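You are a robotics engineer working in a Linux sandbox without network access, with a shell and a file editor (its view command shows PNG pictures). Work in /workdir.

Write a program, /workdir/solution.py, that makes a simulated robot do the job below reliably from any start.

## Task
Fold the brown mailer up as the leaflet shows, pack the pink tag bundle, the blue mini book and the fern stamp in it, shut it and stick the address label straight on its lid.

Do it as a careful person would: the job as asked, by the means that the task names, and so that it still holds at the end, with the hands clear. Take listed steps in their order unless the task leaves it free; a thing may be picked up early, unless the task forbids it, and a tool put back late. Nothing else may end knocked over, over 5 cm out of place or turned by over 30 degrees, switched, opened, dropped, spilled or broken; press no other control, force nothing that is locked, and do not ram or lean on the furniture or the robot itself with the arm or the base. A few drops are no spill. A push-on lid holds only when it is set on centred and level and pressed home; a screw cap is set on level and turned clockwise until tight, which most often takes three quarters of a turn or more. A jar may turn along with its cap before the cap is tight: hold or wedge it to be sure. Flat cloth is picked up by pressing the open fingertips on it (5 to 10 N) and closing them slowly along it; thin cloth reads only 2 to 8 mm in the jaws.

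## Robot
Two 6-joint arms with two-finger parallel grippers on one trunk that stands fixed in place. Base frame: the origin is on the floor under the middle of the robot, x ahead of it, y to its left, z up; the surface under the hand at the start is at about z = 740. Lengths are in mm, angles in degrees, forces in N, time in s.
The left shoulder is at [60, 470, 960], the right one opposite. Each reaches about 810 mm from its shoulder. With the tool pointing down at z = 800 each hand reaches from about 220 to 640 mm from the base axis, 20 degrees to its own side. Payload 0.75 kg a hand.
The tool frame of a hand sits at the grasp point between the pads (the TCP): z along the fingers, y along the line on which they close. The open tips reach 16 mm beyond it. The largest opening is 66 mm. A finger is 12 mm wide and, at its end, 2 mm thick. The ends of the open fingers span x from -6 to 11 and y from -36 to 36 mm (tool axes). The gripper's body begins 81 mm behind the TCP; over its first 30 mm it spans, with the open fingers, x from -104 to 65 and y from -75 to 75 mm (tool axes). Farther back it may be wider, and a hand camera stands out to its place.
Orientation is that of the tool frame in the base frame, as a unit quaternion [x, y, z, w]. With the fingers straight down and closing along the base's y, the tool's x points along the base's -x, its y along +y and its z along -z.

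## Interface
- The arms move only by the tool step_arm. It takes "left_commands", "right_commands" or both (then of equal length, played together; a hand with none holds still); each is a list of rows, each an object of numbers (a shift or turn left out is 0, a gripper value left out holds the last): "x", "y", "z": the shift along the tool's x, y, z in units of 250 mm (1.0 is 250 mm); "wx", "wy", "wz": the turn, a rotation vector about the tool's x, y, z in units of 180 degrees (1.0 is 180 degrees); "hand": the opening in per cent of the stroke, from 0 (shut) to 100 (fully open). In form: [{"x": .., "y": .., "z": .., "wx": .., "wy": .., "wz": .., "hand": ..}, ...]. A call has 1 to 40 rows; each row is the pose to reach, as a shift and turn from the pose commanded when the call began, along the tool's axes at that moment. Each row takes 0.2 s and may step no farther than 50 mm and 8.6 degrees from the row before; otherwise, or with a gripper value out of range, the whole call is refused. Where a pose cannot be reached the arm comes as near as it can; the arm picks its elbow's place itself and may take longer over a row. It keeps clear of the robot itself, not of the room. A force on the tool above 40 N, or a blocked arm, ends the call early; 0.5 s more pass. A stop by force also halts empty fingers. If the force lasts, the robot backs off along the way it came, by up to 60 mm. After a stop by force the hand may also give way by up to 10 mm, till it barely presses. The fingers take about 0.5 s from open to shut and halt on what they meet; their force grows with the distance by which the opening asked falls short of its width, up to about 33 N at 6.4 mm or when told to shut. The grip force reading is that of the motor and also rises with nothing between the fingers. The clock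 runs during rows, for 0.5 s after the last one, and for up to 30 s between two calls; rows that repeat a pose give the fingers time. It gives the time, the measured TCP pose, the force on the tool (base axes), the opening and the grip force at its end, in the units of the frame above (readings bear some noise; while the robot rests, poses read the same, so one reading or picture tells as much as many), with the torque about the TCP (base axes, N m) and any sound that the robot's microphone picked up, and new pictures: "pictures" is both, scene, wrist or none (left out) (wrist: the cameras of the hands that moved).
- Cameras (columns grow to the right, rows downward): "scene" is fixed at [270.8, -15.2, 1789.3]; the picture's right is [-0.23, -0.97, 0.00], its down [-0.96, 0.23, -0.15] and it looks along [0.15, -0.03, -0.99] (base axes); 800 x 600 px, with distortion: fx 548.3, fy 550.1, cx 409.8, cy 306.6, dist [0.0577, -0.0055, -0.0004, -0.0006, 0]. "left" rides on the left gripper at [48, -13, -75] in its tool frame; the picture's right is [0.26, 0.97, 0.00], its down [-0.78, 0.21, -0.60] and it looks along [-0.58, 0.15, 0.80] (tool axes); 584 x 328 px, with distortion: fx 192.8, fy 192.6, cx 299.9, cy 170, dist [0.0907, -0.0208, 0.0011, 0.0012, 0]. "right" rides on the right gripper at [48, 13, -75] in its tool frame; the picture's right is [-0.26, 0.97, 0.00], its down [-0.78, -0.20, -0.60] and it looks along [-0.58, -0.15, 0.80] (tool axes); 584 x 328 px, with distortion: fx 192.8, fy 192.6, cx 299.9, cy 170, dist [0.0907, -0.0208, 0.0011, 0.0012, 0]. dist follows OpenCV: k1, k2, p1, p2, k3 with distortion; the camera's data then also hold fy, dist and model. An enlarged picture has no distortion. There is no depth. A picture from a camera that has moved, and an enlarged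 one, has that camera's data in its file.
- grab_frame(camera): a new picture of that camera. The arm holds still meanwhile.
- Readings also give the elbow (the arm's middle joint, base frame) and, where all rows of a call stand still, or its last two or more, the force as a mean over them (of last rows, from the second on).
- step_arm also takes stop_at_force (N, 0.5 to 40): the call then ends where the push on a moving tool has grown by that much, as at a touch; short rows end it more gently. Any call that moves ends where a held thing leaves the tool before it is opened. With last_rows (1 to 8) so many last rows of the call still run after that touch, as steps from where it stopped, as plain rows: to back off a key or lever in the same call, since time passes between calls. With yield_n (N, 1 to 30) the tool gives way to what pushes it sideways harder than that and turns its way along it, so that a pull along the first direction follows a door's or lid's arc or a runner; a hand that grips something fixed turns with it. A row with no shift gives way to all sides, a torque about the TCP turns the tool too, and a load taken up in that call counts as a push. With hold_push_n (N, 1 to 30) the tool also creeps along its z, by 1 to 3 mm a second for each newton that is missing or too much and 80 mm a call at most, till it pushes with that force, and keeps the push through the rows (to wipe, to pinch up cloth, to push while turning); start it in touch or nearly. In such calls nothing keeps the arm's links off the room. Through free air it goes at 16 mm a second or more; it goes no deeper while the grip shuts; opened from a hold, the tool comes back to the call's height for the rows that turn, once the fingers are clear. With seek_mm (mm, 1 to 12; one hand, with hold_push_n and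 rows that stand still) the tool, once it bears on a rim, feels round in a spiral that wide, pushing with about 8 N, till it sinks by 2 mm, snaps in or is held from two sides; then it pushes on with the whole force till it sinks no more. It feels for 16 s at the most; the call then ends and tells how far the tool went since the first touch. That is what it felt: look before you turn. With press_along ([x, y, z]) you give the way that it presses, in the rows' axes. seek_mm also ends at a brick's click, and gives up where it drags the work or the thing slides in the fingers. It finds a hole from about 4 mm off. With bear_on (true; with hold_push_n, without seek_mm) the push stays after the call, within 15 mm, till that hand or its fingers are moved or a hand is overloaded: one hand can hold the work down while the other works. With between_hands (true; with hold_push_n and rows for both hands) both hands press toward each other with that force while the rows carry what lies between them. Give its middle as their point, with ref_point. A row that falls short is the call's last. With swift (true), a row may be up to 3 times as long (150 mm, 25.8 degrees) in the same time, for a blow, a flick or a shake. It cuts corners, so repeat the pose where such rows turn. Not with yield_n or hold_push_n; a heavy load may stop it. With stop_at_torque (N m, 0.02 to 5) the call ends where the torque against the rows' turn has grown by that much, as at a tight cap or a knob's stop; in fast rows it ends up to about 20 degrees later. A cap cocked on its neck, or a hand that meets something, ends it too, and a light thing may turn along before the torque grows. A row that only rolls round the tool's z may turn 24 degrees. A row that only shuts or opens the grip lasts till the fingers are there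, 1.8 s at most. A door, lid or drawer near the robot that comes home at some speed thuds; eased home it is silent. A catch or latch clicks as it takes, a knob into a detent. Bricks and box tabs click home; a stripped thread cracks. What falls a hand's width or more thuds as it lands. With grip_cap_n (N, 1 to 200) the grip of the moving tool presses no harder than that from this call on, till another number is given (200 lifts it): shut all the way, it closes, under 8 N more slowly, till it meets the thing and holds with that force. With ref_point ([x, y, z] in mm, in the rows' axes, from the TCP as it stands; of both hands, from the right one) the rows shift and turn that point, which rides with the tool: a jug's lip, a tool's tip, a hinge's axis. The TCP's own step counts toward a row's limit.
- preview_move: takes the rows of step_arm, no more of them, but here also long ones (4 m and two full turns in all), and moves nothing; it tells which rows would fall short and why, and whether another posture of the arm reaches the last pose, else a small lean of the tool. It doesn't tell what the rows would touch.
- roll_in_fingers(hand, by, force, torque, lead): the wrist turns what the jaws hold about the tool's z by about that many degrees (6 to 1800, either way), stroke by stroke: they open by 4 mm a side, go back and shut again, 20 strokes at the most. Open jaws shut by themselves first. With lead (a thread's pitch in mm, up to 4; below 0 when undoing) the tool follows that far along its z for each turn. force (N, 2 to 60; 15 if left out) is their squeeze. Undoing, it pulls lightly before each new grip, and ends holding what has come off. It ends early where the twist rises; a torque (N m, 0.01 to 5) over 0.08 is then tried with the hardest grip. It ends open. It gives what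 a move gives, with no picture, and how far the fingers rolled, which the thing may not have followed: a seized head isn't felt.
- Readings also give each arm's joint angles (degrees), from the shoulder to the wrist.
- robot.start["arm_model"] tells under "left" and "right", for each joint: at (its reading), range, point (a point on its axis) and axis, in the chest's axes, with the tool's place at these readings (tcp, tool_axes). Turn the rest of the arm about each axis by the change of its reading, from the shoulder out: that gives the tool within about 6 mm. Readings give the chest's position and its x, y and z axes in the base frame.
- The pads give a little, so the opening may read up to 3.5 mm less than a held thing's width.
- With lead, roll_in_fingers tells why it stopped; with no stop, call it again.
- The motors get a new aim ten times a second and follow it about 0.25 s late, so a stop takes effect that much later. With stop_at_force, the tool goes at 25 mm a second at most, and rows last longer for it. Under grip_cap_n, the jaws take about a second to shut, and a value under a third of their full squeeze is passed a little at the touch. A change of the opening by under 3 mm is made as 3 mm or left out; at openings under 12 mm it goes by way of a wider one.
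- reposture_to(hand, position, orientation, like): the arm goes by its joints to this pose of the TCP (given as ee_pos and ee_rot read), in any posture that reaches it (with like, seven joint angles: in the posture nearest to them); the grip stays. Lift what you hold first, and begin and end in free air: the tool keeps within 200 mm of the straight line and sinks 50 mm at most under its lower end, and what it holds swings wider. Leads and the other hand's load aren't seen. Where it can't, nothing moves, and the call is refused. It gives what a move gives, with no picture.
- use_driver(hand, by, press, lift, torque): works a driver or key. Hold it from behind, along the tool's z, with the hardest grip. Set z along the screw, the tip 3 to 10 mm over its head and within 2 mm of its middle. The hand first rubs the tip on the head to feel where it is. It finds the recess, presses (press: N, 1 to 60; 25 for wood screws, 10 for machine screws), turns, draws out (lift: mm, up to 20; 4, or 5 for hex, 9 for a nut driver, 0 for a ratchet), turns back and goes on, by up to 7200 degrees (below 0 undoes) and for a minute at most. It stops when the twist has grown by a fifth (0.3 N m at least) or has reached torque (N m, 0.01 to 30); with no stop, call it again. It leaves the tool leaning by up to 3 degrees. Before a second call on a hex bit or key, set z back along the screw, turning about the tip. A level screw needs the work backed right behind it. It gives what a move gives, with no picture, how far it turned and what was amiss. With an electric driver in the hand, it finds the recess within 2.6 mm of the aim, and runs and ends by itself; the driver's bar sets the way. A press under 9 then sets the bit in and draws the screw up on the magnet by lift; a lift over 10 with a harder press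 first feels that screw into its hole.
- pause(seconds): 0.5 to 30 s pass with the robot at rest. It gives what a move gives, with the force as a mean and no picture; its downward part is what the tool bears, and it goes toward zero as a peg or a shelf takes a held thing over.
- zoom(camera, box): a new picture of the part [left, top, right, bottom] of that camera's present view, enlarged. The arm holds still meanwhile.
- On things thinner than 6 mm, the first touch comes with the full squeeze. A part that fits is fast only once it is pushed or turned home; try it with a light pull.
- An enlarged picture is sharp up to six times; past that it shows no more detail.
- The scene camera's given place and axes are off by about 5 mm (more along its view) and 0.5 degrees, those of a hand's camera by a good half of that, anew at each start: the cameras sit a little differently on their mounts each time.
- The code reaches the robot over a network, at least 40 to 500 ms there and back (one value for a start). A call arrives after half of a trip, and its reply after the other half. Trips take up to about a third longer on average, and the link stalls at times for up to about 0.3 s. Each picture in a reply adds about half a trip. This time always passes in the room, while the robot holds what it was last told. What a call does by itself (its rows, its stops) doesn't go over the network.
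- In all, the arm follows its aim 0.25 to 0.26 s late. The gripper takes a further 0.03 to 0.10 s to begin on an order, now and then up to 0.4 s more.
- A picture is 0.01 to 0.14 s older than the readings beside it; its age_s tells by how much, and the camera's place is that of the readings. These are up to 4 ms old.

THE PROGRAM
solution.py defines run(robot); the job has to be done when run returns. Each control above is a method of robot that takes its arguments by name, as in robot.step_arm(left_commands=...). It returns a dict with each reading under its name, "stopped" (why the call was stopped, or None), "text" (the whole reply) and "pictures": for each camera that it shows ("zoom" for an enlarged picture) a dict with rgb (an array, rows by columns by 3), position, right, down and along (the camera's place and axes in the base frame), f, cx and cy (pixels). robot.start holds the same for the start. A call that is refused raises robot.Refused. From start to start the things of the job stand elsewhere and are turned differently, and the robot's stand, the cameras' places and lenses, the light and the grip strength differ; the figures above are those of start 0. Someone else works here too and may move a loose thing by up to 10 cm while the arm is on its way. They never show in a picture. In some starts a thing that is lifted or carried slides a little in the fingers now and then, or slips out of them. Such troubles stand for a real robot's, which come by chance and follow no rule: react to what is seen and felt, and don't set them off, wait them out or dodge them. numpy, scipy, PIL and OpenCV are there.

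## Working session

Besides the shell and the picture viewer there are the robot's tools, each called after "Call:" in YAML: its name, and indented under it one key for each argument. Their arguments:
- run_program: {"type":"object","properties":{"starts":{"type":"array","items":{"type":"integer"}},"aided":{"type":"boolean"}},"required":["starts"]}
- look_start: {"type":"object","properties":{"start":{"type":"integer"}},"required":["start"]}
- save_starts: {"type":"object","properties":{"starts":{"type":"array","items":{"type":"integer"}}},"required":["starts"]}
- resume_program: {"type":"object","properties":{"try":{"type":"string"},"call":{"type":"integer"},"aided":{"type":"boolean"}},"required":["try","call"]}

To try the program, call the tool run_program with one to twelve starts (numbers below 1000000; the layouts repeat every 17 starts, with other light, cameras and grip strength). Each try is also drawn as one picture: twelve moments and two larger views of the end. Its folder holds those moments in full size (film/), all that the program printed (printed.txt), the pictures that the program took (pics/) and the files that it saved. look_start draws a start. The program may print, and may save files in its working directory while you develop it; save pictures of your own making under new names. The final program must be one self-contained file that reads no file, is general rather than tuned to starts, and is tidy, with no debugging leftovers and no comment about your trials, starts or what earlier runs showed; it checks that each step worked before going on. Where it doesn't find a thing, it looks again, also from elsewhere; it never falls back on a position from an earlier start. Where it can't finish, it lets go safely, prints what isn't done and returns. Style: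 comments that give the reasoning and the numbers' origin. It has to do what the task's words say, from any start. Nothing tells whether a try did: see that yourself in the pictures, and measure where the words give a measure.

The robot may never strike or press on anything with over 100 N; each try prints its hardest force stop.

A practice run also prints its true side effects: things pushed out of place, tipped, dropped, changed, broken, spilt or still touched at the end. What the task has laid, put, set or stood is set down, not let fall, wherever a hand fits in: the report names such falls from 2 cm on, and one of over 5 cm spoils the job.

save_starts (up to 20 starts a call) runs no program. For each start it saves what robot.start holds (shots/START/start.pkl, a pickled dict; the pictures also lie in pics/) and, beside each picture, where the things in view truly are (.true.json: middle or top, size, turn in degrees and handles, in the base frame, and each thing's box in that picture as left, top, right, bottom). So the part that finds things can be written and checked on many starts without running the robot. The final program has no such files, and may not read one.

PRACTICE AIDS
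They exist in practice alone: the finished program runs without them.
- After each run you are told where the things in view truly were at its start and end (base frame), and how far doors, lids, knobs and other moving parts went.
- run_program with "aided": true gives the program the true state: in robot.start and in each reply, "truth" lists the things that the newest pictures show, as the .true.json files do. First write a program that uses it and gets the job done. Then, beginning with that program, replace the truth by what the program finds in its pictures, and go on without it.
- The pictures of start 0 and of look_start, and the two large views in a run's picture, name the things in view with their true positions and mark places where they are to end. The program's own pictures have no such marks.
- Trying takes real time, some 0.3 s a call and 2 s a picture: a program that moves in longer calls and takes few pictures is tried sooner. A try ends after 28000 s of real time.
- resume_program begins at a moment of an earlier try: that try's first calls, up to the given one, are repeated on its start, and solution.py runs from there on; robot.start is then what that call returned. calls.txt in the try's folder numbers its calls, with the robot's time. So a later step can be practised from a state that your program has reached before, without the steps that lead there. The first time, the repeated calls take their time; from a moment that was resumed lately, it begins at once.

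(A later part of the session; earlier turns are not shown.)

```bash
cd /workdir && cat src/a_base.py src/b_model.py src/c_view.py
```

```text
import re

import numpy as np
import cv2
from scipy.spatial.transform import Rotation as Rot

X, Y, Z = np.eye(3)
TABLE = 740.0           # height of the table top, from the task


def vec(*x):
    return np.array(x, float)


def unit(v):
    v = np.asarray(v, float)
    return v / np.linalg.norm(v)


def turn(rotvec):
    """Rotation matrix of a rotation vector in degrees."""
    return cv2.Rodrigues(np.radians(np.asarray(rotvec, float)))[0]


def turn_of(R):
    """Rotation vector of a matrix, in degrees."""
    return np.degrees(Rot.from_matrix(R).as_rotvec())


def axes(z, y):
    """Tool orientation with the fingers along z, closing as nearly as possible along y."""
    z = unit(z)
    y = unit(np.asarray(y, float) - z * np.dot(y, z))
    return np.column_stack([np.cross(y, z), y, z])


def cosd(a):
    return np.cos(np.radians(a))


def sind(a):
    return np.sin(np.radians(a))


def wrap(a, period=360.0):
    return (a + period / 2) % period - period / 2


def pointing(heading, tilt, roll=0.0):
    """Tool axes for fingers that point to this compass heading, tilt degrees below the level.

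    With no roll the jaws close on a level line and the camera hangs under the hand.
    """
    return turn(Z * heading) @ turn(Y * (tilt - 90)) @ np.diag([-1.0, 1, -1]) @ turn(Z * roll)


# ---------------------------------------------------------------- the mailer
# Mailer axes: u from the front wall to the back wall, v to the left, w up from the table;
# the origin is under the middle of the bottom. Measures are those of the flat blank, in mm.
CARD = 3.0


def mirrored(half):
    return half + [(u, -v) for u, v in reversed(half)]


def build_panels():
    """name: (parent, point on the crease, axis of folding, outline), parents first."""
    panels = {
        'bottom': (None, (0, 0), Z, mirrored([(-61.5, 93.3), (61.5, 93.3)])),
        'front': ('bottom', (-61.5, 0), Y, mirrored(
            [(-61.5, 90), (-134, 90), (-134, 11), (-127, 8), (-124, 2)])),
        'back': ('bottom', (61.5, 0), -Y, mirrored([(61.5, 90), (134.5, 90)])),
        'lid': ('back', (134.5, 0), -Y, mirrored([(134.5, 82), (255, 82)])),
        'flap': ('lid', (255, 0), -Y, mirrored(
            [(255, 77), (300, 77), (310, 74.3), (317.3, 67), (320, 57)])),
    }
    ear = [(65.3, 89.7), (65.5, 143), (69.5, 146.5), (116.6, 146.5), (130.1, 122.2), (133, 89.7)]
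    wing = [(137.3, 81.7), (139.5, 92), (143.7, 101.9), (156.4, 117.8), (171, 131.8),
            (187.9, 145.2), (224.9, 145.2), (246.4, 81.7)]
    for s, n in ((1, 'L'), (-1, 'R')):
        def side(points, su=1):
            return [(su * u, s * v) for u, v in points]
        panels['front ear ' + n] = ('front', (0, s * 89.7), s * X, side(ear, -1))
        panels['back ear ' + n] = ('back', (0, s * 89.7), s * X, side(ear))
        panels['wing ' + n] = ('lid', (0, s * 81.7), s * X, side(wing))
        panels['outer ' + n] = ('bottom', (0, s * 93.3), s * X, side(
            [(-62.7, 93.3), (-62.7, 166.5), (62.7, 166.5), (62.7, 93.3)]))
        panels['top ' + n] = ('outer ' + n, (0, s * 166.5), s * X, side(
            [(-59.3, 166.5), (-59.3, 173.1), (59.3, 173.1), (59.3, 166.5)]))
        panels['inner ' + n] = ('top ' + n, (0, s * 173.1), s * X, side(
            [(-59.3, 173.1), (-56.1, 243.4), (-44, 243.4), (-43, 246.4), (-23, 246.4), (-22, 243.4),
             (22, 243.4), (23, 246.4), (43, 246.4), (44, 243.4), (56.1, 243.4), (59.3, 173.1)]))
    return panels


PANELS = build_panels()
NAMES = list(PANELS)
SLOTS = [[(su * u, sv * v) for u, v in ((20, 84.4), (45.4, 84.4), (45.4, 89.2), (20, 89.2))]
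         for su in (1, -1) for sv in (1, -1)]


def flat_cell(u, v):
    """Row and column of a point of the blank in FLAT, whose cells are half a millimetre wide."""
    return (np.clip(np.rint(2 * (u + 150)), 0, 979).astype(int),
            np.clip(np.rint(2 * (v + 260)), 0, 1039).astype(int))


def build_flat():
    flat = np.full((980, 1040), -1, np.int16)
    shapes = [(i, p[3]) for i, p in enumerate(PANELS.values())] + [(-1, s) for s in SLOTS]
    for i, outline in shapes:
        row, col = flat_cell(*np.array(outline, float).T)
        cv2.fillPoly(flat, [np.column_stack([col, row]).astype(np.int32)], i)
    return flat


FLAT = build_flat()     # which panel each point of the blank belongs to


def build_rims(step=4.0):
    """Points along all cut edges and creases: panel, place, outward normal, whether cut."""
    rims = []
    shapes = [(i, p[3]) for i, p in enumerate(PANELS.values())] + [(0, s) for s in SLOTS]
    for i, outline in shapes:
        outline = np.array(outline, float)
        for a, b in zip(outline, np.roll(outline, -1, 0)):
            length = np.linalg.norm(b - a)
            count = int(length / step) if length > 7 else 0
            for k in range(count):
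                p = a + (b - a) * (k + 0.5) / count
                n = vec(a[1] - b[1], b[0] - a[0]) / length
                if FLAT[flat_cell(*(p - 1.2 * n))] != i:
                    n = -n
                beyond = FLAT[flat_cell(*(p + 1.2 * n))]
                if beyond != i:
                    rims.append((i, *p, *n, beyond < 0))
    rims = np.array(rims)
    zero = np.zeros(len(rims))
    return (rims[:, 0].astype(int), np.column_stack([rims[:, 1:3], zero + CARD / 2]),
            np.column_stack([rims[:, 3:5], zero]), rims[:, 5] > 0)


RIM_PANEL, RIM_POINT, RIM_NORMAL, RIM_CUT = build_rims()


class Mailer:
    """Where the mailer lies and how far each crease is folded, in degrees."""

    def __init__(self, x, y, yaw, folds=None):
        self.x, self.y, self.yaw = x, y, yaw
        self.folds = {name: 0.0 for name in NAMES}
        self.folds.update(folds or {})

    def copy(self, folds=None):
        return Mailer(self.x, self.y, self.yaw, {**self.folds, **(folds or {})})

    @property
    def R(self):
        return turn(Z * self.yaw)

    def at(self, u, v, w):
        return vec(self.x, self.y, TABLE) + self.R @ vec(u, v, w)

    def local(self, p):
        return (p - vec(self.x, self.y, TABLE)) @ self.R

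    def apart(self, other):
        """How far the farthest corner of the bottom, 112 mm from its middle, is from the other's."""
        return np.hypot(self.x - other.x, self.y - other.y) + 112 * np.radians(abs(self.yaw - other.yaw))

    def frames(self):
        """Per panel, the turn and shift that take its points from the flat blank to the room."""
        frames = {}
        for name, (parent, crease, axis, _) in PANELS.items():
            if parent is None:
                frames[name] = (self.R, vec(self.x, self.y, TABLE))
            else:
                R, t = frames[parent]
                Q, c = turn(axis * self.folds[name]), vec(*crease, CARD / 2)
                frames[name] = (R @ Q, t + R @ (c - Q @ c))
        return (np.array([f[0] for f in frames.values()]), np.array([f[1] for f in frames.values()]))

    def point(self, name, u, v, w=CARD / 2):
        """Where a point of the flat blank now is."""
        Rs, ts = self.frames()
        i = NAMES.index(name)
        return Rs[i] @ vec(u, v, w) + ts[i]

    def outline(self):
        """Points along all edges and creases."""
        Rs, ts = self.frames()
        return np.einsum('nij,nj->ni', Rs[RIM_PANEL], RIM_POINT) + ts[RIM_PANEL]

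    def hits(self, eye, targets):
        """First panel on each line from eye through a target, and how far along (1: the target)."""
        first, nearest = np.full(len(targets), -1), np.full(len(targets), np.inf)
        for i, (R, t) in enumerate(zip(*self.frames())):
            start, along = (eye - t) @ R, (targets - eye) @ R
            face = CARD if start[2] > CARD / 2 else 0.0
            s = (face - start[2]) / np.where(np.abs(along[:, 2]) < 1e-9, 1e-9, along[:, 2])
            p = start + s[:, None] * along
            hit = (FLAT[flat_cell(p[:, 0], p[:, 1])] == i) & (s > 0) & (s < nearest)
            first[hit], nearest[hit] = i, s[hit]
        return first, nearest


# ---------------------------------------------------------------- the other things
# Length, width and height, largest first: the order in which they stack.
ITEMS = {'pink tag bundle': (95, 50, 16), 'blue mini book': (76, 54, 16), 'fern stamp': (60, 40, 17)}
LABEL_SIZE, FEEDER_SIZE, FEEDER_TOP = (90, 60, 0), (112, 118, 75), TABLE + 75
LABEL_PLACE = -20       # the leaflet shows the label this far to the right of the lid's middle
HOME = (366, -20, 0)    # where both hands can work all round the built box


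class Thing:
    """A block: its middle, the heading of its long side, and its size."""

    def __init__(self, centre, yaw, size):
        self.centre, self.yaw, self.size = np.array(centre, float), yaw, np.array(size, float)

    def at(self, u, v, w=0):
        return self.centre + turn(Z * self.yaw) @ vec(u, v, w)

    def corners(self, margin=0):
        return np.array([self.at(*(self.size / 2 + margin) * (u, v, w))
                         for u in (1, -1) for v in (1, -1) for w in (1, -1)])

    def gap(self, points):
        """How near these points come to the thing, as seen from above."""
        beyond = np.abs((points - self.centre) @ turn(Z * self.yaw))[:, :2] - self.size[:2] / 2
        return np.where(beyond.max(1) > 0, np.hypot(*np.maximum(beyond, 0).T), beyond.max(1)).min()


# ---------------------------------------------------------------- pictures
class View:
    """A picture with its camera."""

    def __init__(self, picture):
        self.rgb = picture['rgb']
        self.eye = np.array(picture['position'], float)
        R = np.column_stack([picture['right'], picture['down'], picture['along']]).astype(float)
        self.R = Rot.from_matrix(R).as_matrix()
        self.f = vec(picture['f'], picture.get('fy', picture['f']))
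        self.c = vec(picture['cx'], picture['cy'])
        dist = picture.get('dist')
        self.dist = np.zeros(5) if dist is None else np.array(dist, float)

    def moved(self, R, shift, about):
        """The same picture with its camera turned about a point and shifted."""
        other = object.__new__(View)
        other.__dict__.update(self.__dict__)
        other.R, other.eye = R @ self.R, about + R @ (self.eye - about) + shift
        return other

    def pixel(self, points):
        p = (np.asarray(points, float) - self.eye) @ self.R
        depth = np.maximum(p[..., 2], 1.0)
        # Far outside the picture the lens polynomial would fold points back into it.
        x, y = np.clip(p[..., 0] / depth, -2.2, 2.2), np.clip(p[..., 1] / depth, -2.2, 2.2)
        k1, k2, p1, p2, k3 = self.dist
        r2 = np.minimum(x * x + y * y, 3.2)
        g = 1 + r2 * (k1 + r2 * (k2 + r2 * k3))
        return self.c + self.f * np.stack([x * g + 2 * p1 * x * y + p2 * (r2 + 2 * x * x),
                                           y * g + 2 * p2 * x * y + p1 * (r2 + 2 * y * y)], -1)

    def rays(self, pixels):
        ideal = ((np.asarray(pixels, float) - self.c) / self.f).reshape(-1, 1, 2)
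        xy = cv2.undistortPoints(ideal, np.eye(3), self.dist).reshape(-1, 2)
        return np.column_stack([xy, np.ones(len(xy))]) @ self.R.T

    def on_level(self, pixels, z):
        rays = self.rays(pixels)
        return self.eye + rays * ((z - self.eye[2]) / rays[:, 2])[:, None]

    def inside(self, pixels, margin=2):
        h, w = self.rgb.shape[:2]
        return ((pixels[..., 0] > margin) & (pixels[..., 0] < w - 1 - margin)
                & (pixels[..., 1] > margin) & (pixels[..., 1] < h - 1 - margin))

    def sample(self, pixels, image=None):
        """Colours at a table (rows, columns, 2) of pixels; black outside the picture."""
        return cv2.remap(self.rgb if image is None else image, pixels.astype(np.float32), None,
                         cv2.INTER_LINEAR)

    def plan(self, xs, ys, z):
        """The picture laid on the level z: one row for each of xs, one column for each of ys."""
        grid = np.stack([*np.meshgrid(xs, ys, indexing='ij'), np.full((len(xs), len(ys)), z)], -1)
        return self.sample(self.pixel(grid))


def tints(rgb):
    """Log brightness, log red over green and log green over blue: shade changes only the first."""
    log = np.log(rgb.astype(np.float32) + 6)
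    return np.stack([log.mean(-1), log[..., 0] - log[..., 1], log[..., 1] - log[..., 2]], -1)
```

```bash
cd /workdir && cat src/d_arm.py src/h_bench.py
```

```text
# ---------------------------------------------------------------- arms
JOINTS = [0, 1, 3, 4, 5, 6]     # of the seven readings, the third is not a joint
TIP = vec(2, 0, 16)             # middle of the shut fingertips, in tool axes
JAW = 0.33                      # how far each fingertip is from that middle, for one per cent of opening
FREE = np.zeros(3)              # no push
STIFFNESS = vec(0.9, 4.6, 4.0, 0.3, 1.2, 0.2)       # of the joints, N m for each degree


class Failed(Exception):
    """A step did not work."""


class Arm:
    """Kinematics of one arm. Joint angles are as the motors read them; poses are true ones."""

    def __init__(self, side, start):
        model = start['arm_model'][side]
        chest = vec(*start['chest position'])
        self.side, self.sign = side, 1 if side == 'left' else -1
        self.home = np.array(model['at'])[JOINTS]
        self.range = np.array(model['range'])[JOINTS]
        self.points = np.array(model['point'])[JOINTS] + chest
        self.axes = np.array([unit(a) for a in np.array(model['axis'])[JOINTS]])
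        self.tool = (vec(*model['tcp']) + chest, Rot.from_matrix(np.array(model['tool_axes']).T).as_matrix())
        self.offsets = np.zeros(6)      # true joint angles less their readings
        self.mount = np.zeros(6)        # turn and shift of the camera on its mount
        self.q = self.home.copy()       # last reading
        self.aim = self.home.copy()     # where the joints are meant to be
        self.told = self.tool           # the pose last commanded
        self.way = np.zeros(6)          # which way each joint last turned
        self.trim = np.zeros(6)         # what the model of the lag misses
        self.opening = 100.0
        self.push = FREE                # the force that the fingertips are to exert
        self.carrying = False

    def chain(self, q):
        """Joint axes, points on them and the tool pose for these angles."""
        R, t, joint_axes, points = np.eye(3), np.zeros(3), [], []
        for axis, point, angle in zip(self.axes, self.points, q - self.home):
            joint_axes.append(R @ axis)
            points.append(R @ point + t)
            Q = turn(axis * angle)
            t = t + R @ (point - Q @ point)
            R = R @ Q
        return np.array(joint_axes), np.array(points), R @ self.tool[0] + t, R @ self.tool[1]

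    def pose(self, q=None):
        """True place of the fingertips' middle and the tool's axes."""
        _, _, p, R = self.chain((self.q if q is None else q) + self.offsets)
        return p + R @ TIP, R

    def miss(self):
        """From where the fingertips are meant to be to where they are."""
        return self.pose()[0] - self.pose(self.aim)[0]

    def solve(self, tip, R, q):
        """Joint angles near q for this pose, or None if it is out of reach."""
        q = q + self.offsets
        for _ in range(40):
            joint_axes, points, p, now = self.chain(q)
            p = p + now @ TIP
            miss = np.r_[tip - p, 200 * np.radians(turn_of(R @ now.T))]
            if np.abs(miss).max() < 0.02:
                return q - self.offsets
            J = np.vstack([np.cross(joint_axes, p - points).T, 200 * joint_axes.T])
            step = np.degrees(np.linalg.solve(J.T @ J + 4 * np.eye(6), J.T @ miss))
            q = q + step * min(1, 20 / np.abs(step).max())
        return None

    def postures(self, tip, R):
        """All elbow-up joint angles within the joints' ranges that give this pose."""
        wrist = tip - 216 * R[:, 2] - self.points[1]
        heading = np.degrees(np.arctan2(wrist[1], wrist[0])) * self.axes[0][2]
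        found = []
        for roll in (0, 90, 180, -90):
            q = self.solve(tip, R, vec(heading, 25, 90, roll, 50, 0))
            if q is not None:
                q = wrap(q)
                for c in (q, wrap(q * vec(1, 1, 1, 1, -1, 1) + vec(0, 0, 0, 180, 0, 180))):
                    c = self.solve(tip, R, c)
                    if c is not None and self.margin(c) > 0:
                        found.append(c)
                break
        return found

    def room(self, q, poses):
        """The least margin on the way from q through these poses; below zero if one is out of reach.

        A wrist that is nearly straight counts as a small margin, since its joints spin there.
        """
        least = self.margin(q)
        for tip, R, *_ in poses:
            start, now = self.pose(q)
            for part in (0.25, 0.5, 0.75, 1):
                q = self.solve(start + (tip - start) * part, turn(turn_of(R @ now.T) * part) @ now, q)
                if q is None:
                    return -99
                least = min(least, self.margin(q), abs(q[4]) / 2)
        return least

    def posture_for(self, poses):
        """A rating, and the posture at the first pose that leaves the most room for the others."""
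        return max(((min(self.room(q, poses[1:]), 15) - abs(q[3]) / 100 + (q[4] > 0), q)
                    for q in self.postures(*poses[0][:2])), key=lambda option: option[0], default=(-99, None))

    def choose(self, choices, poses):
        """The first of the choices whose poses leave some room, else the one that leaves the most."""
        return max(choices, key=lambda choice: min(self.posture_for(poses(choice))[0], 6))

    def margin(self, q):
        """Degrees left to the nearest end of a joint's range; the elbow locks straight near 11."""
        return min((q - self.range[:, 0]).min(), (self.range[:, 1] - q).min(), q[2] - 20)

    def lag(self, q):
        """How far each joint sags under the arm's weight, and how far friction holds it back.

        The links weigh about 0.8, 0.9 and 0.85 kg; the joints give 0.15 degrees for each N m.
        """
        joint_axes, points, p, R = self.chain(q)
        torque = np.zeros(6)
        for kg, centre, joints in ((0.8, 0.45 * points[1] + 0.55 * points[2], 2),
                                   (0.9, (points[2] + points[4]) / 2, 3),
                                   (0.85, p + R @ vec(8, 0, -120), 6)):
            moments = np.cross(centre - points[:joints], -0.00981 * kg * Z)
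            torque[:joints] += np.sum(moments * joint_axes[:joints], 1)
        return 0.15 * torque, vec(0.3, 0.24, 0.25, 0.25, 0.17, 0.35) + 0.07 * np.abs(torque)

    def order(self, q):
        """The pose to command so that the joints come to rest at q, exerting self.push."""
        change = q - self.aim
        # Below 0.04 degrees a joint is not worth dragging through its band of friction.
        self.way = np.where(np.abs(change) > 0.04, np.sign(change), self.way)
        self.aim = q
        sag, band = self.lag(q)
        joint_axes, points, p, R = self.chain(q)
        strain = np.cross(joint_axes, p + R @ TIP - points) @ self.push / 1000 / STIFFNESS
        return self.chain(q - sag + self.way * band + strain + self.trim)[2:]

    def halted(self):
        """A stop makes the pose of that moment the commanded one, and the arm then sags from it."""
        sag, band = self.lag(self.q)
        self.told = self.chain(self.q - sag + np.clip(sag, -band, band))[2:]
        self.aim, self.way, self.push = self.q, np.sign(sag), FREE


class Robot:
    """Both arms, moved by waypoints (fingertip place, tool axes, opening in per cent, push)."""

    def __init__(self, link):
        self.link = link
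        self.left, self.right = self.arms = [Arm(side, link.start) for side in ('left', 'right')]
        self.clicks = 0
        self.note(link.start)

    def note(self, reply):
        self.reply = reply
        self.clicks += sum(line.count('click') for line in reply['text'].split('\n') if line.startswith('heard'))
        for arm in self.arms:
            arm.q = np.array(reply[arm.side + '_joint angles'])[JOINTS]
            arm.width = reply[arm.side + '_gripper_width']
            arm.force = vec(*reply[arm.side + '_contact_force'])
        return reply

    def wait(self, seconds):
        self.note(self.link.pause(seconds=seconds))

    def plan(self, paths, step, partly):
        """Joint angles and opening for each row, the hands passing their waypoints together."""
        state = {arm: (*arm.pose(arm.aim), arm.opening, arm.push) for arm in paths}
        rows = {arm: [] for arm in paths}
        q = {arm: arm.aim for arm in paths}
        for i in range(max(len(path) for path in paths.values())):
            goal = {}
            for arm, path in paths.items():
                given = list(path[i]) if i < len(path) else []
                goal[arm] = [old if new is None else new for old, new in zip(state[arm], given + [None] * 4)]
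            turns = {arm: turn_of(goal[arm][1] @ state[arm][1].T) for arm in paths}
            # Room is left below a row's limits of 50 mm and 8.6 degrees for the lag's sake.
            count = max(int(np.ceil(max(np.linalg.norm(goal[arm][0] - state[arm][0]) / step,
                                        np.linalg.norm(goal[arm][3] - state[arm][3]) / 3,
                                        np.linalg.norm(turns[arm]) / 5, 1) - 1e-6)) for arm in paths)
            for arm in paths:
                tip, R, _, push = state[arm]
                for part in np.arange(1, count + 1) / count:
                    q[arm] = arm.solve(tip + (goal[arm][0] - tip) * part, turn(turns[arm] * part) @ R, q[arm])
                    if q[arm] is None or arm.margin(q[arm]) < 0:
                        if partly:
                            return rows
                        raise Failed('the %s hand cannot reach %s' % (arm.side, np.round(goal[arm][0])))
                    rows[arm].append((q[arm], goal[arm][2], push + (goal[arm][3] - push) * part))
            state = goal
        return rows

    def move(self, paths, step=25, partly=False, **options):
        """Play the waypoints of one hand or both, at most step mm a row; partly: as far as one hand can reach."""
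        rows = self.plan(paths, step, partly)
        first, count = 0, len(next(iter(rows.values())))
        while first < count:
            commands = {}
            for arm in rows:
                p0, R0 = arm.told
                commands[arm.side + '_commands'] = lines = []
                for q, arm.opening, arm.push in rows[arm][first:first + 40]:
                    arm.told = p, R = arm.order(q)
                    numbers = np.r_[R0.T @ (p - p0) / 250, turn_of(R0.T @ R) / 180, arm.opening]
                    lines.append(dict(zip(('x', 'y', 'z', 'wx', 'wy', 'wz', 'hand'), map(float, numbers))))
            stopped = self.note(self.link.step_arm(**commands, **options))['stopped']
            if not stopped:
                first += 40
                continue
            for arm in rows:
                arm.halted()
            # Card that brushes both fingers counts as held; losing it is no reason to stop.
            row = re.search(r'row (\d+).*left the tool', stopped)
            if not row or any(arm.carrying for arm in rows):
                raise Failed(stopped)
            first += max(int(row.group(1)) - 1, 0)

    def swing(self, arm, tip, R, later=()):
        """Go by the joints, through free air, into a posture that leaves room for the later poses."""
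        rating, q = arm.posture_for([(tip, R), *later])
        if rating < -2:
            raise Failed('the %s hand cannot reach its work' % arm.side)
        self.repose(arm, q)

    def repose(self, arm, q, splits=3):
        """Go to these joint angles; where the robot finds no way, go by way of their half."""
        start = arm.q
        arm.aim, arm.trim, arm.push = start, np.zeros(6), FREE
        p, R = arm.order(q)
        try:
            self.note(self.link.reposture_to(hand=arm.side, position=p.tolist(), like=np.insert(q, 2, 0).tolist(),
                                             orientation=Rot.from_matrix(R).as_quat().tolist()))
            arm.told = p, R
        except self.link.Refused as refusal:
            arm.aim = start
            if not splits:
                raise Failed(str(refusal))
            self.repose(arm, (start + q) / 2, splits - 1)
            self.repose(arm, q, splits - 1)

    def settle(self, *arms, within=1.0):
        """Trim the command until the fingertips are where they are meant to be; gives what is left.

        A hand that does not come nearer is touching something, and its trim is taken back.
        """
        before = {arm: (np.inf, arm.trim) for arm in arms}
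        for _ in range(3):
            paths = {}
            for arm, (last, trim) in list(before.items()):
                off = np.linalg.norm(arm.miss())
                if off > 0.8 * last and off > 3:
                    arm.trim, paths[arm] = trim, [()]
                    del before[arm]
                elif off > within:
                    before[arm], paths[arm] = (off, arm.trim), [arm.pose(arm.aim)]
                    # A joint that was dragged to the end of its band shows what the model misses.
                    lag = np.where((arm.aim - arm.q) * arm.way > 0, arm.aim - arm.q, 0)
                    arm.trim, arm.aim = arm.trim + lag * min(1, 6 / off), arm.q
            if not paths:
                break
            self.move(paths)
        return max(np.linalg.norm(arm.miss()) for arm in arms)


# ---------------------------------------------------------------- moves that all steps share
def lower_jaw(point, R):
    """Where the middle of the open fingertips is when the lower one of them is at this point."""
    return point + R[:, 1] * np.sign(R[2, 1]) * 100 * JAW


def resistance(angle, length):
    """Moment in N mm with which a crease of this length resists its first folding."""
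    return (0.45 * angle + 7) * length / 120


def overbend(rest):
    """How far to bend a crease, for some seconds, so that it springs back to this angle."""
    return rest / 0.64 + 8.3


class Bench(Robot):
    """The robot together with what it knows of the things before it.

    Places are given in mailer axes as for the left hand, and are mirrored for the right one.
    """

    def __init__(self, link):
        super().__init__(link)
        self.cameras = {arm: Shot(link.start['pictures'][arm.side if arm else 'scene'], arm)
                        for arm in (None, *self.arms)}
        self.mailer, self.scene_error, self.things = None, np.zeros(6), {}
        self.locked, self.packed, self.stuck = set(), [], False
        self.bent = {name: 151 for name in NAMES}      # how far each crease was last overbent
        # A hand is 'away', 'watching', 'working', or holds the mailer in the way that is named here.
        self.duty = {arm: 'away' for arm in self.arms}

    def other(self, arm):
        return self.right if arm is self.left else self.left

    def at(self, arm, u, v, w):
        return self.mailer.at(u, arm.sign * v, w)

    def along(self, arm, u, v, w):
        return self.mailer.R @ vec(u, arm.sign * v, w)

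    def aim(self, arm, heading, tilt, roll=0):
        return self.mailer.R @ pointing(arm.sign * heading, tilt, arm.sign * roll)

    def panel(self, name, folds):
        """Turn and shift of a panel if these creases were folded so."""
        Rs, ts = self.mailer.copy(folds).frames()
        return Rs[NAMES.index(name)], ts[NAMES.index(name)]

    def aside(self, arm):
        """Free air beside the mailer, where the hand may swing round without sweeping over anything."""
        return vec(320, arm.sign * max(270, 290 + arm.sign * self.mailer.y), TABLE + 235)

    def enter(self, arm, poses, opening):
        """Make ready beside the mailer for work that passes through these poses."""
        self.release(arm)
        self.swing(arm, self.aside(arm), poses[0][1], poses)
        arm.opening, self.duty[arm] = opening, 'working'

    def leave(self, arm, *via):
        self.move({arm: [(arm.pose()[0], None, None, FREE), *[(p,) for p in via], (self.aside(arm),)]}, partly=True)
        self.duty[arm] = 'away'

    def grip(self, arm, force):
        """Shut the jaws; under a cap on their force this takes about a second."""
        self.move({arm: [(None, None, 0)] + [()] * 4}, grip_cap_n=force)

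    def ungrip(self, arm, opening):
        """Open the jaws, in a call of its own so that they are clear before the hand moves."""
        self.move({arm: [(None, None, opening, FREE), (), ()]}, grip_cap_n=200)

    def release(self, *arms):
        """Take these hands off the mailer if they are holding it."""
        for arm in arms:
            if self.duty[arm] in ('away', 'watching', 'working'):
                continue
            if self.duty[arm] in ('front wall', 'side wall'):
                self.move({arm: [(arm.pose()[0], None, None, FREE), ()]})
                self.ungrip(arm, 45)
            out = self.along(arm, 0, 30, 55) if self.duty[arm] == 'wall top' else 100 * Z
            self.leave(arm, arm.pose()[0] + out)

    def let_go(self):
        """After a mishap: open the working hands, draw them back along their fingers, and clear the table."""
        for arm in sorted(self.arms, key=lambda arm: self.duty[arm] != 'working'):
            if self.duty[arm] == 'working':
                arm.carrying = False
                tip, R = arm.pose()
                self.move({arm: [(tip, R, None, FREE)]})
                self.ungrip(arm, min(100, arm.width / (2 * JAW) + 30))
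                back = tip - 60 * R[:, 2] * (tip[2] < TABLE + 200)
                self.leave(arm, back, back + max(0, TABLE + 150 - back[2]) * Z)
            self.release(arm)

    def until(self, done, step, tries=4):
        """Repeat a step, which begins from whatever the cameras last showed, until its work is done."""
        trouble = 'no progress'
        for _ in range(tries):
            if done():
                return
            try:
                step()
            except Failed as failure:
                trouble = failure
                print('%s; letting go and looking again' % failure)
                self.let_go()
                if self.mailer:
                    self.look(self.mailer.folds)
        if not done():
            raise Failed(trouble)

    # ------------------------------------------------------------ looking
    def watch(self, arm):
        """Turn the hand's camera toward the mailer, with the fingers out of the way below it."""
        if self.duty[arm] == 'away':
            self.swing(arm, self.aside(arm), pointing(-78 * arm.sign, 16, 180))
            self.move({arm: [(None, None, 100)]})
            self.duty[arm] = 'watching'

    def shots(self, points):
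        """Enlarged pictures of these points, from the scene camera and from the hands that are free."""
        for arm in self.arms:
            self.watch(arm)
        return [close_up(self, arm, points) for arm in (None, *self.arms) if not arm or self.duty[arm] == 'watching']

    def look(self, expected=None):
        """Measure the mailer anew. The creases that are named have moved, probably to these angles."""
        self.mailer = track(self, self.mailer.copy(expected), list(expected or ()))

    def moved(self):
        """Look, and give up the step if the mailer is no longer where the hands took it to be."""
        before = self.mailer
        self.look()
        if self.mailer.apart(before) > 20:
            raise Failed('the mailer has moved')

    # ------------------------------------------------------------ holding
    def press(self, spots, force):
        """Set the shut fingertips of one hand or both down on the card: {arm: (point, tool axes)}."""
        # A leaning fingertip touches with its corner, 6 mm from its middle.
        low = {arm: point + 6 * abs(R[2, 0]) * Z for arm, (point, R) in spots.items()}
        for arm, (point, R) in spots.items():
            self.enter(arm, [(point + 100 * Z, R), (point, R)], 0)
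        self.move({arm: [(p + 100 * Z,), (p + 8 * Z,)] for arm, p in low.items()})
        self.settle(*spots)
        self.move({arm: [(p - Z,), (None, None, None, -force * Z)] for arm, p in low.items()}, step=4)

    def spot(self, arm, place, attitude=None, goal=None):
        """A point on the flat card and the tool's axes; by default the hand leans toward its shoulder."""
        point = self.at(arm, *place, CARD)
        if attitude:
            return point, self.aim(arm, *attitude)
        end = (goal or self.mailer).at(place[0], arm.sign * place[1], CARD)
        reach = point - arm.points[1]
        choices = [pointing(np.degrees(np.arctan2(reach[1], reach[0])), tilt) for tilt in (62, 70, 78, 86, 54)]
        return point, arm.choose(choices, lambda R: [(p, R) for p in (point + 100 * Z, point, end, end + 100 * Z)])

    def hold(self, arm, place, attitude=None, force=14):
        """Pin the card to the mat with one fingertip."""
        if self.duty[arm] != (place, force):
            self.press({arm: self.spot(arm, place, attitude)}, force)
            self.duty[arm] = (place, force)
            self.moved()

    def carry(self, arm, goal):
        """Slide the box, one of whose walls is between the jaws, to the goal."""
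        tip, R = arm.pose()
        self.move({arm: [(tip, R, 0, -2 * Z), (), ()]}, grip_cap_n=25)
        self.move({arm: [(goal.at(*self.mailer.local(tip)), goal.R @ self.mailer.R.T @ R), (), ()]}, step=8)
        self.mailer = goal.copy(self.mailer.folds)

    def clamp(self, arm, goal=None):
        """Pinch the front wall and bear down on it, which keeps the box from sliding and from turning."""
        if self.duty[arm] == 'front wall' and not goal:
            return
        tip, R = self.at(arm, -61.5, 36, 54), self.aim(arm, -90, 55, 180)
        self.enter(arm, [(tip + 70 * Z, R), (tip, R)], 50)
        self.move({arm: [(tip + 70 * Z,), (tip,)]})
        self.settle(arm)
        self.grip(arm, 25)
        if not 0.8 < arm.width < 7:
            raise Failed('the front wall is not between the jaws')
        if goal:
            self.carry(arm, goal)
        self.move({arm: [(None, None, None, -10 * Z), ()]})
        self.duty[arm] = 'front wall'
        self.moved()

    def steady(self, arm):
        """Bear down on the top of a side wall, the one place that the closing lid leaves free."""
        if self.duty[arm] == 'wall top':
            return
        tip, R = self.at(arm, -22, 91, 77), self.aim(arm, -90, 58, 180)
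        self.enter(arm, [(tip, R)], 60)
        self.move({arm: [(self.at(arm, -22, 125, 130),), (tip + 8 * Z,)]})
        self.settle(arm)
        self.move({arm: [(tip,), (None, None, None, -10 * Z), ()]}, step=4)
        self.duty[arm] = 'wall top'
        self.moved()

    # ------------------------------------------------------------ placing
    def best_place(self, x, y, yaw, panels, low=(), high=(), dxs=(-10, 0, 10)):
        """A place near (x, y) where these panels lie clear of the other things.

        The hands need the rectangles low (u from, to, v from, to) free of all things, and high
        free of the feeder. Nudging a thing that is to be packed matters less than nudging the feeder.
        """
        def filled(rectangles):
            return [(u, v, 0) for u0, u1, v0, v1 in rectangles
                    for u in np.linspace(u0, u1, 6) for v in np.linspace(v0, v1, 9)]
        card = list(RIM_POINT[np.isin(RIM_PANEL, [NAMES.index(name) for name in panels])])
        card += [point * (0.5, 0.85, 1) for point in card[::3]]
        points = {False: np.array(card + filled(low)), True: np.array(card + filled(low) + filled(high))}

        def cost(place):
            total = abs(place.y - y) + 2 * abs(place.x - x)
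            for name, thing in self.things.items():
                tall = name not in ITEMS
                gap = thing.gap(points[tall] @ place.R.T + place.at(0, 0, 0))
                total += (40 if tall else 10) * max(0, 18 - gap)
            return total
        return min((Mailer(x + dx, y + dy, yaw) for dx in dxs for dy in range(-120, 121, 4)), key=cost)

    def slide(self, goal, within):
        """Slide the blank to the goal under two fingertips, which grip card better than card grips the mat."""
        def once():
            start = self.mailer
            # The back ears are far from the robot's platform; once they are up, the side strips serve.
            spot = ((98, 116), None) if start.folds['back'] < 10 else ((30, 152), (-90, 60))
            self.press({arm: self.spot(arm, *spot, goal) for arm in self.arms}, 4)
            paths, ends = {}, {}
            for arm in self.arms:
                place = (*start.local(arm.pose()[0])[:2], arm.pose(arm.aim)[0][2] - TABLE)
                way = [Mailer(start.x + t * (goal.x - start.x), start.y + t * (goal.y - start.y),
                              start.yaw + t * (goal.yaw - start.yaw)).at(*place) for t in (0.02, 0.25, 0.5, 0.75, 1)]
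                paths[arm] = [(p, None, None, 2.5 * unit(way[-1] - way[0]) - 4 * Z) for p in way] + [()]
                ends[arm] = way[-1]
            self.move(paths, step=6)
            for _ in range(3):
                short = {arm: (ends[arm] - arm.pose()[0]) * vec(1, 1, 0) for arm in self.arms}
                if max(map(np.linalg.norm, short.values())) < 3:
                    break
                self.move({arm: [(arm.pose(arm.aim)[0] + short[arm],), ()] for arm in self.arms}, step=4)
            self.mailer = goal.copy(start.folds)
            self.move({arm: [(arm.pose()[0], None, None, FREE), (arm.pose()[0] + 100 * Z,), (self.aside(arm),)]
                       for arm in self.arms})
            self.duty = {arm: 'away' for arm in self.arms}
            self.look()
        self.until(lambda: self.mailer.apart(goal) < within, once, 5)
```

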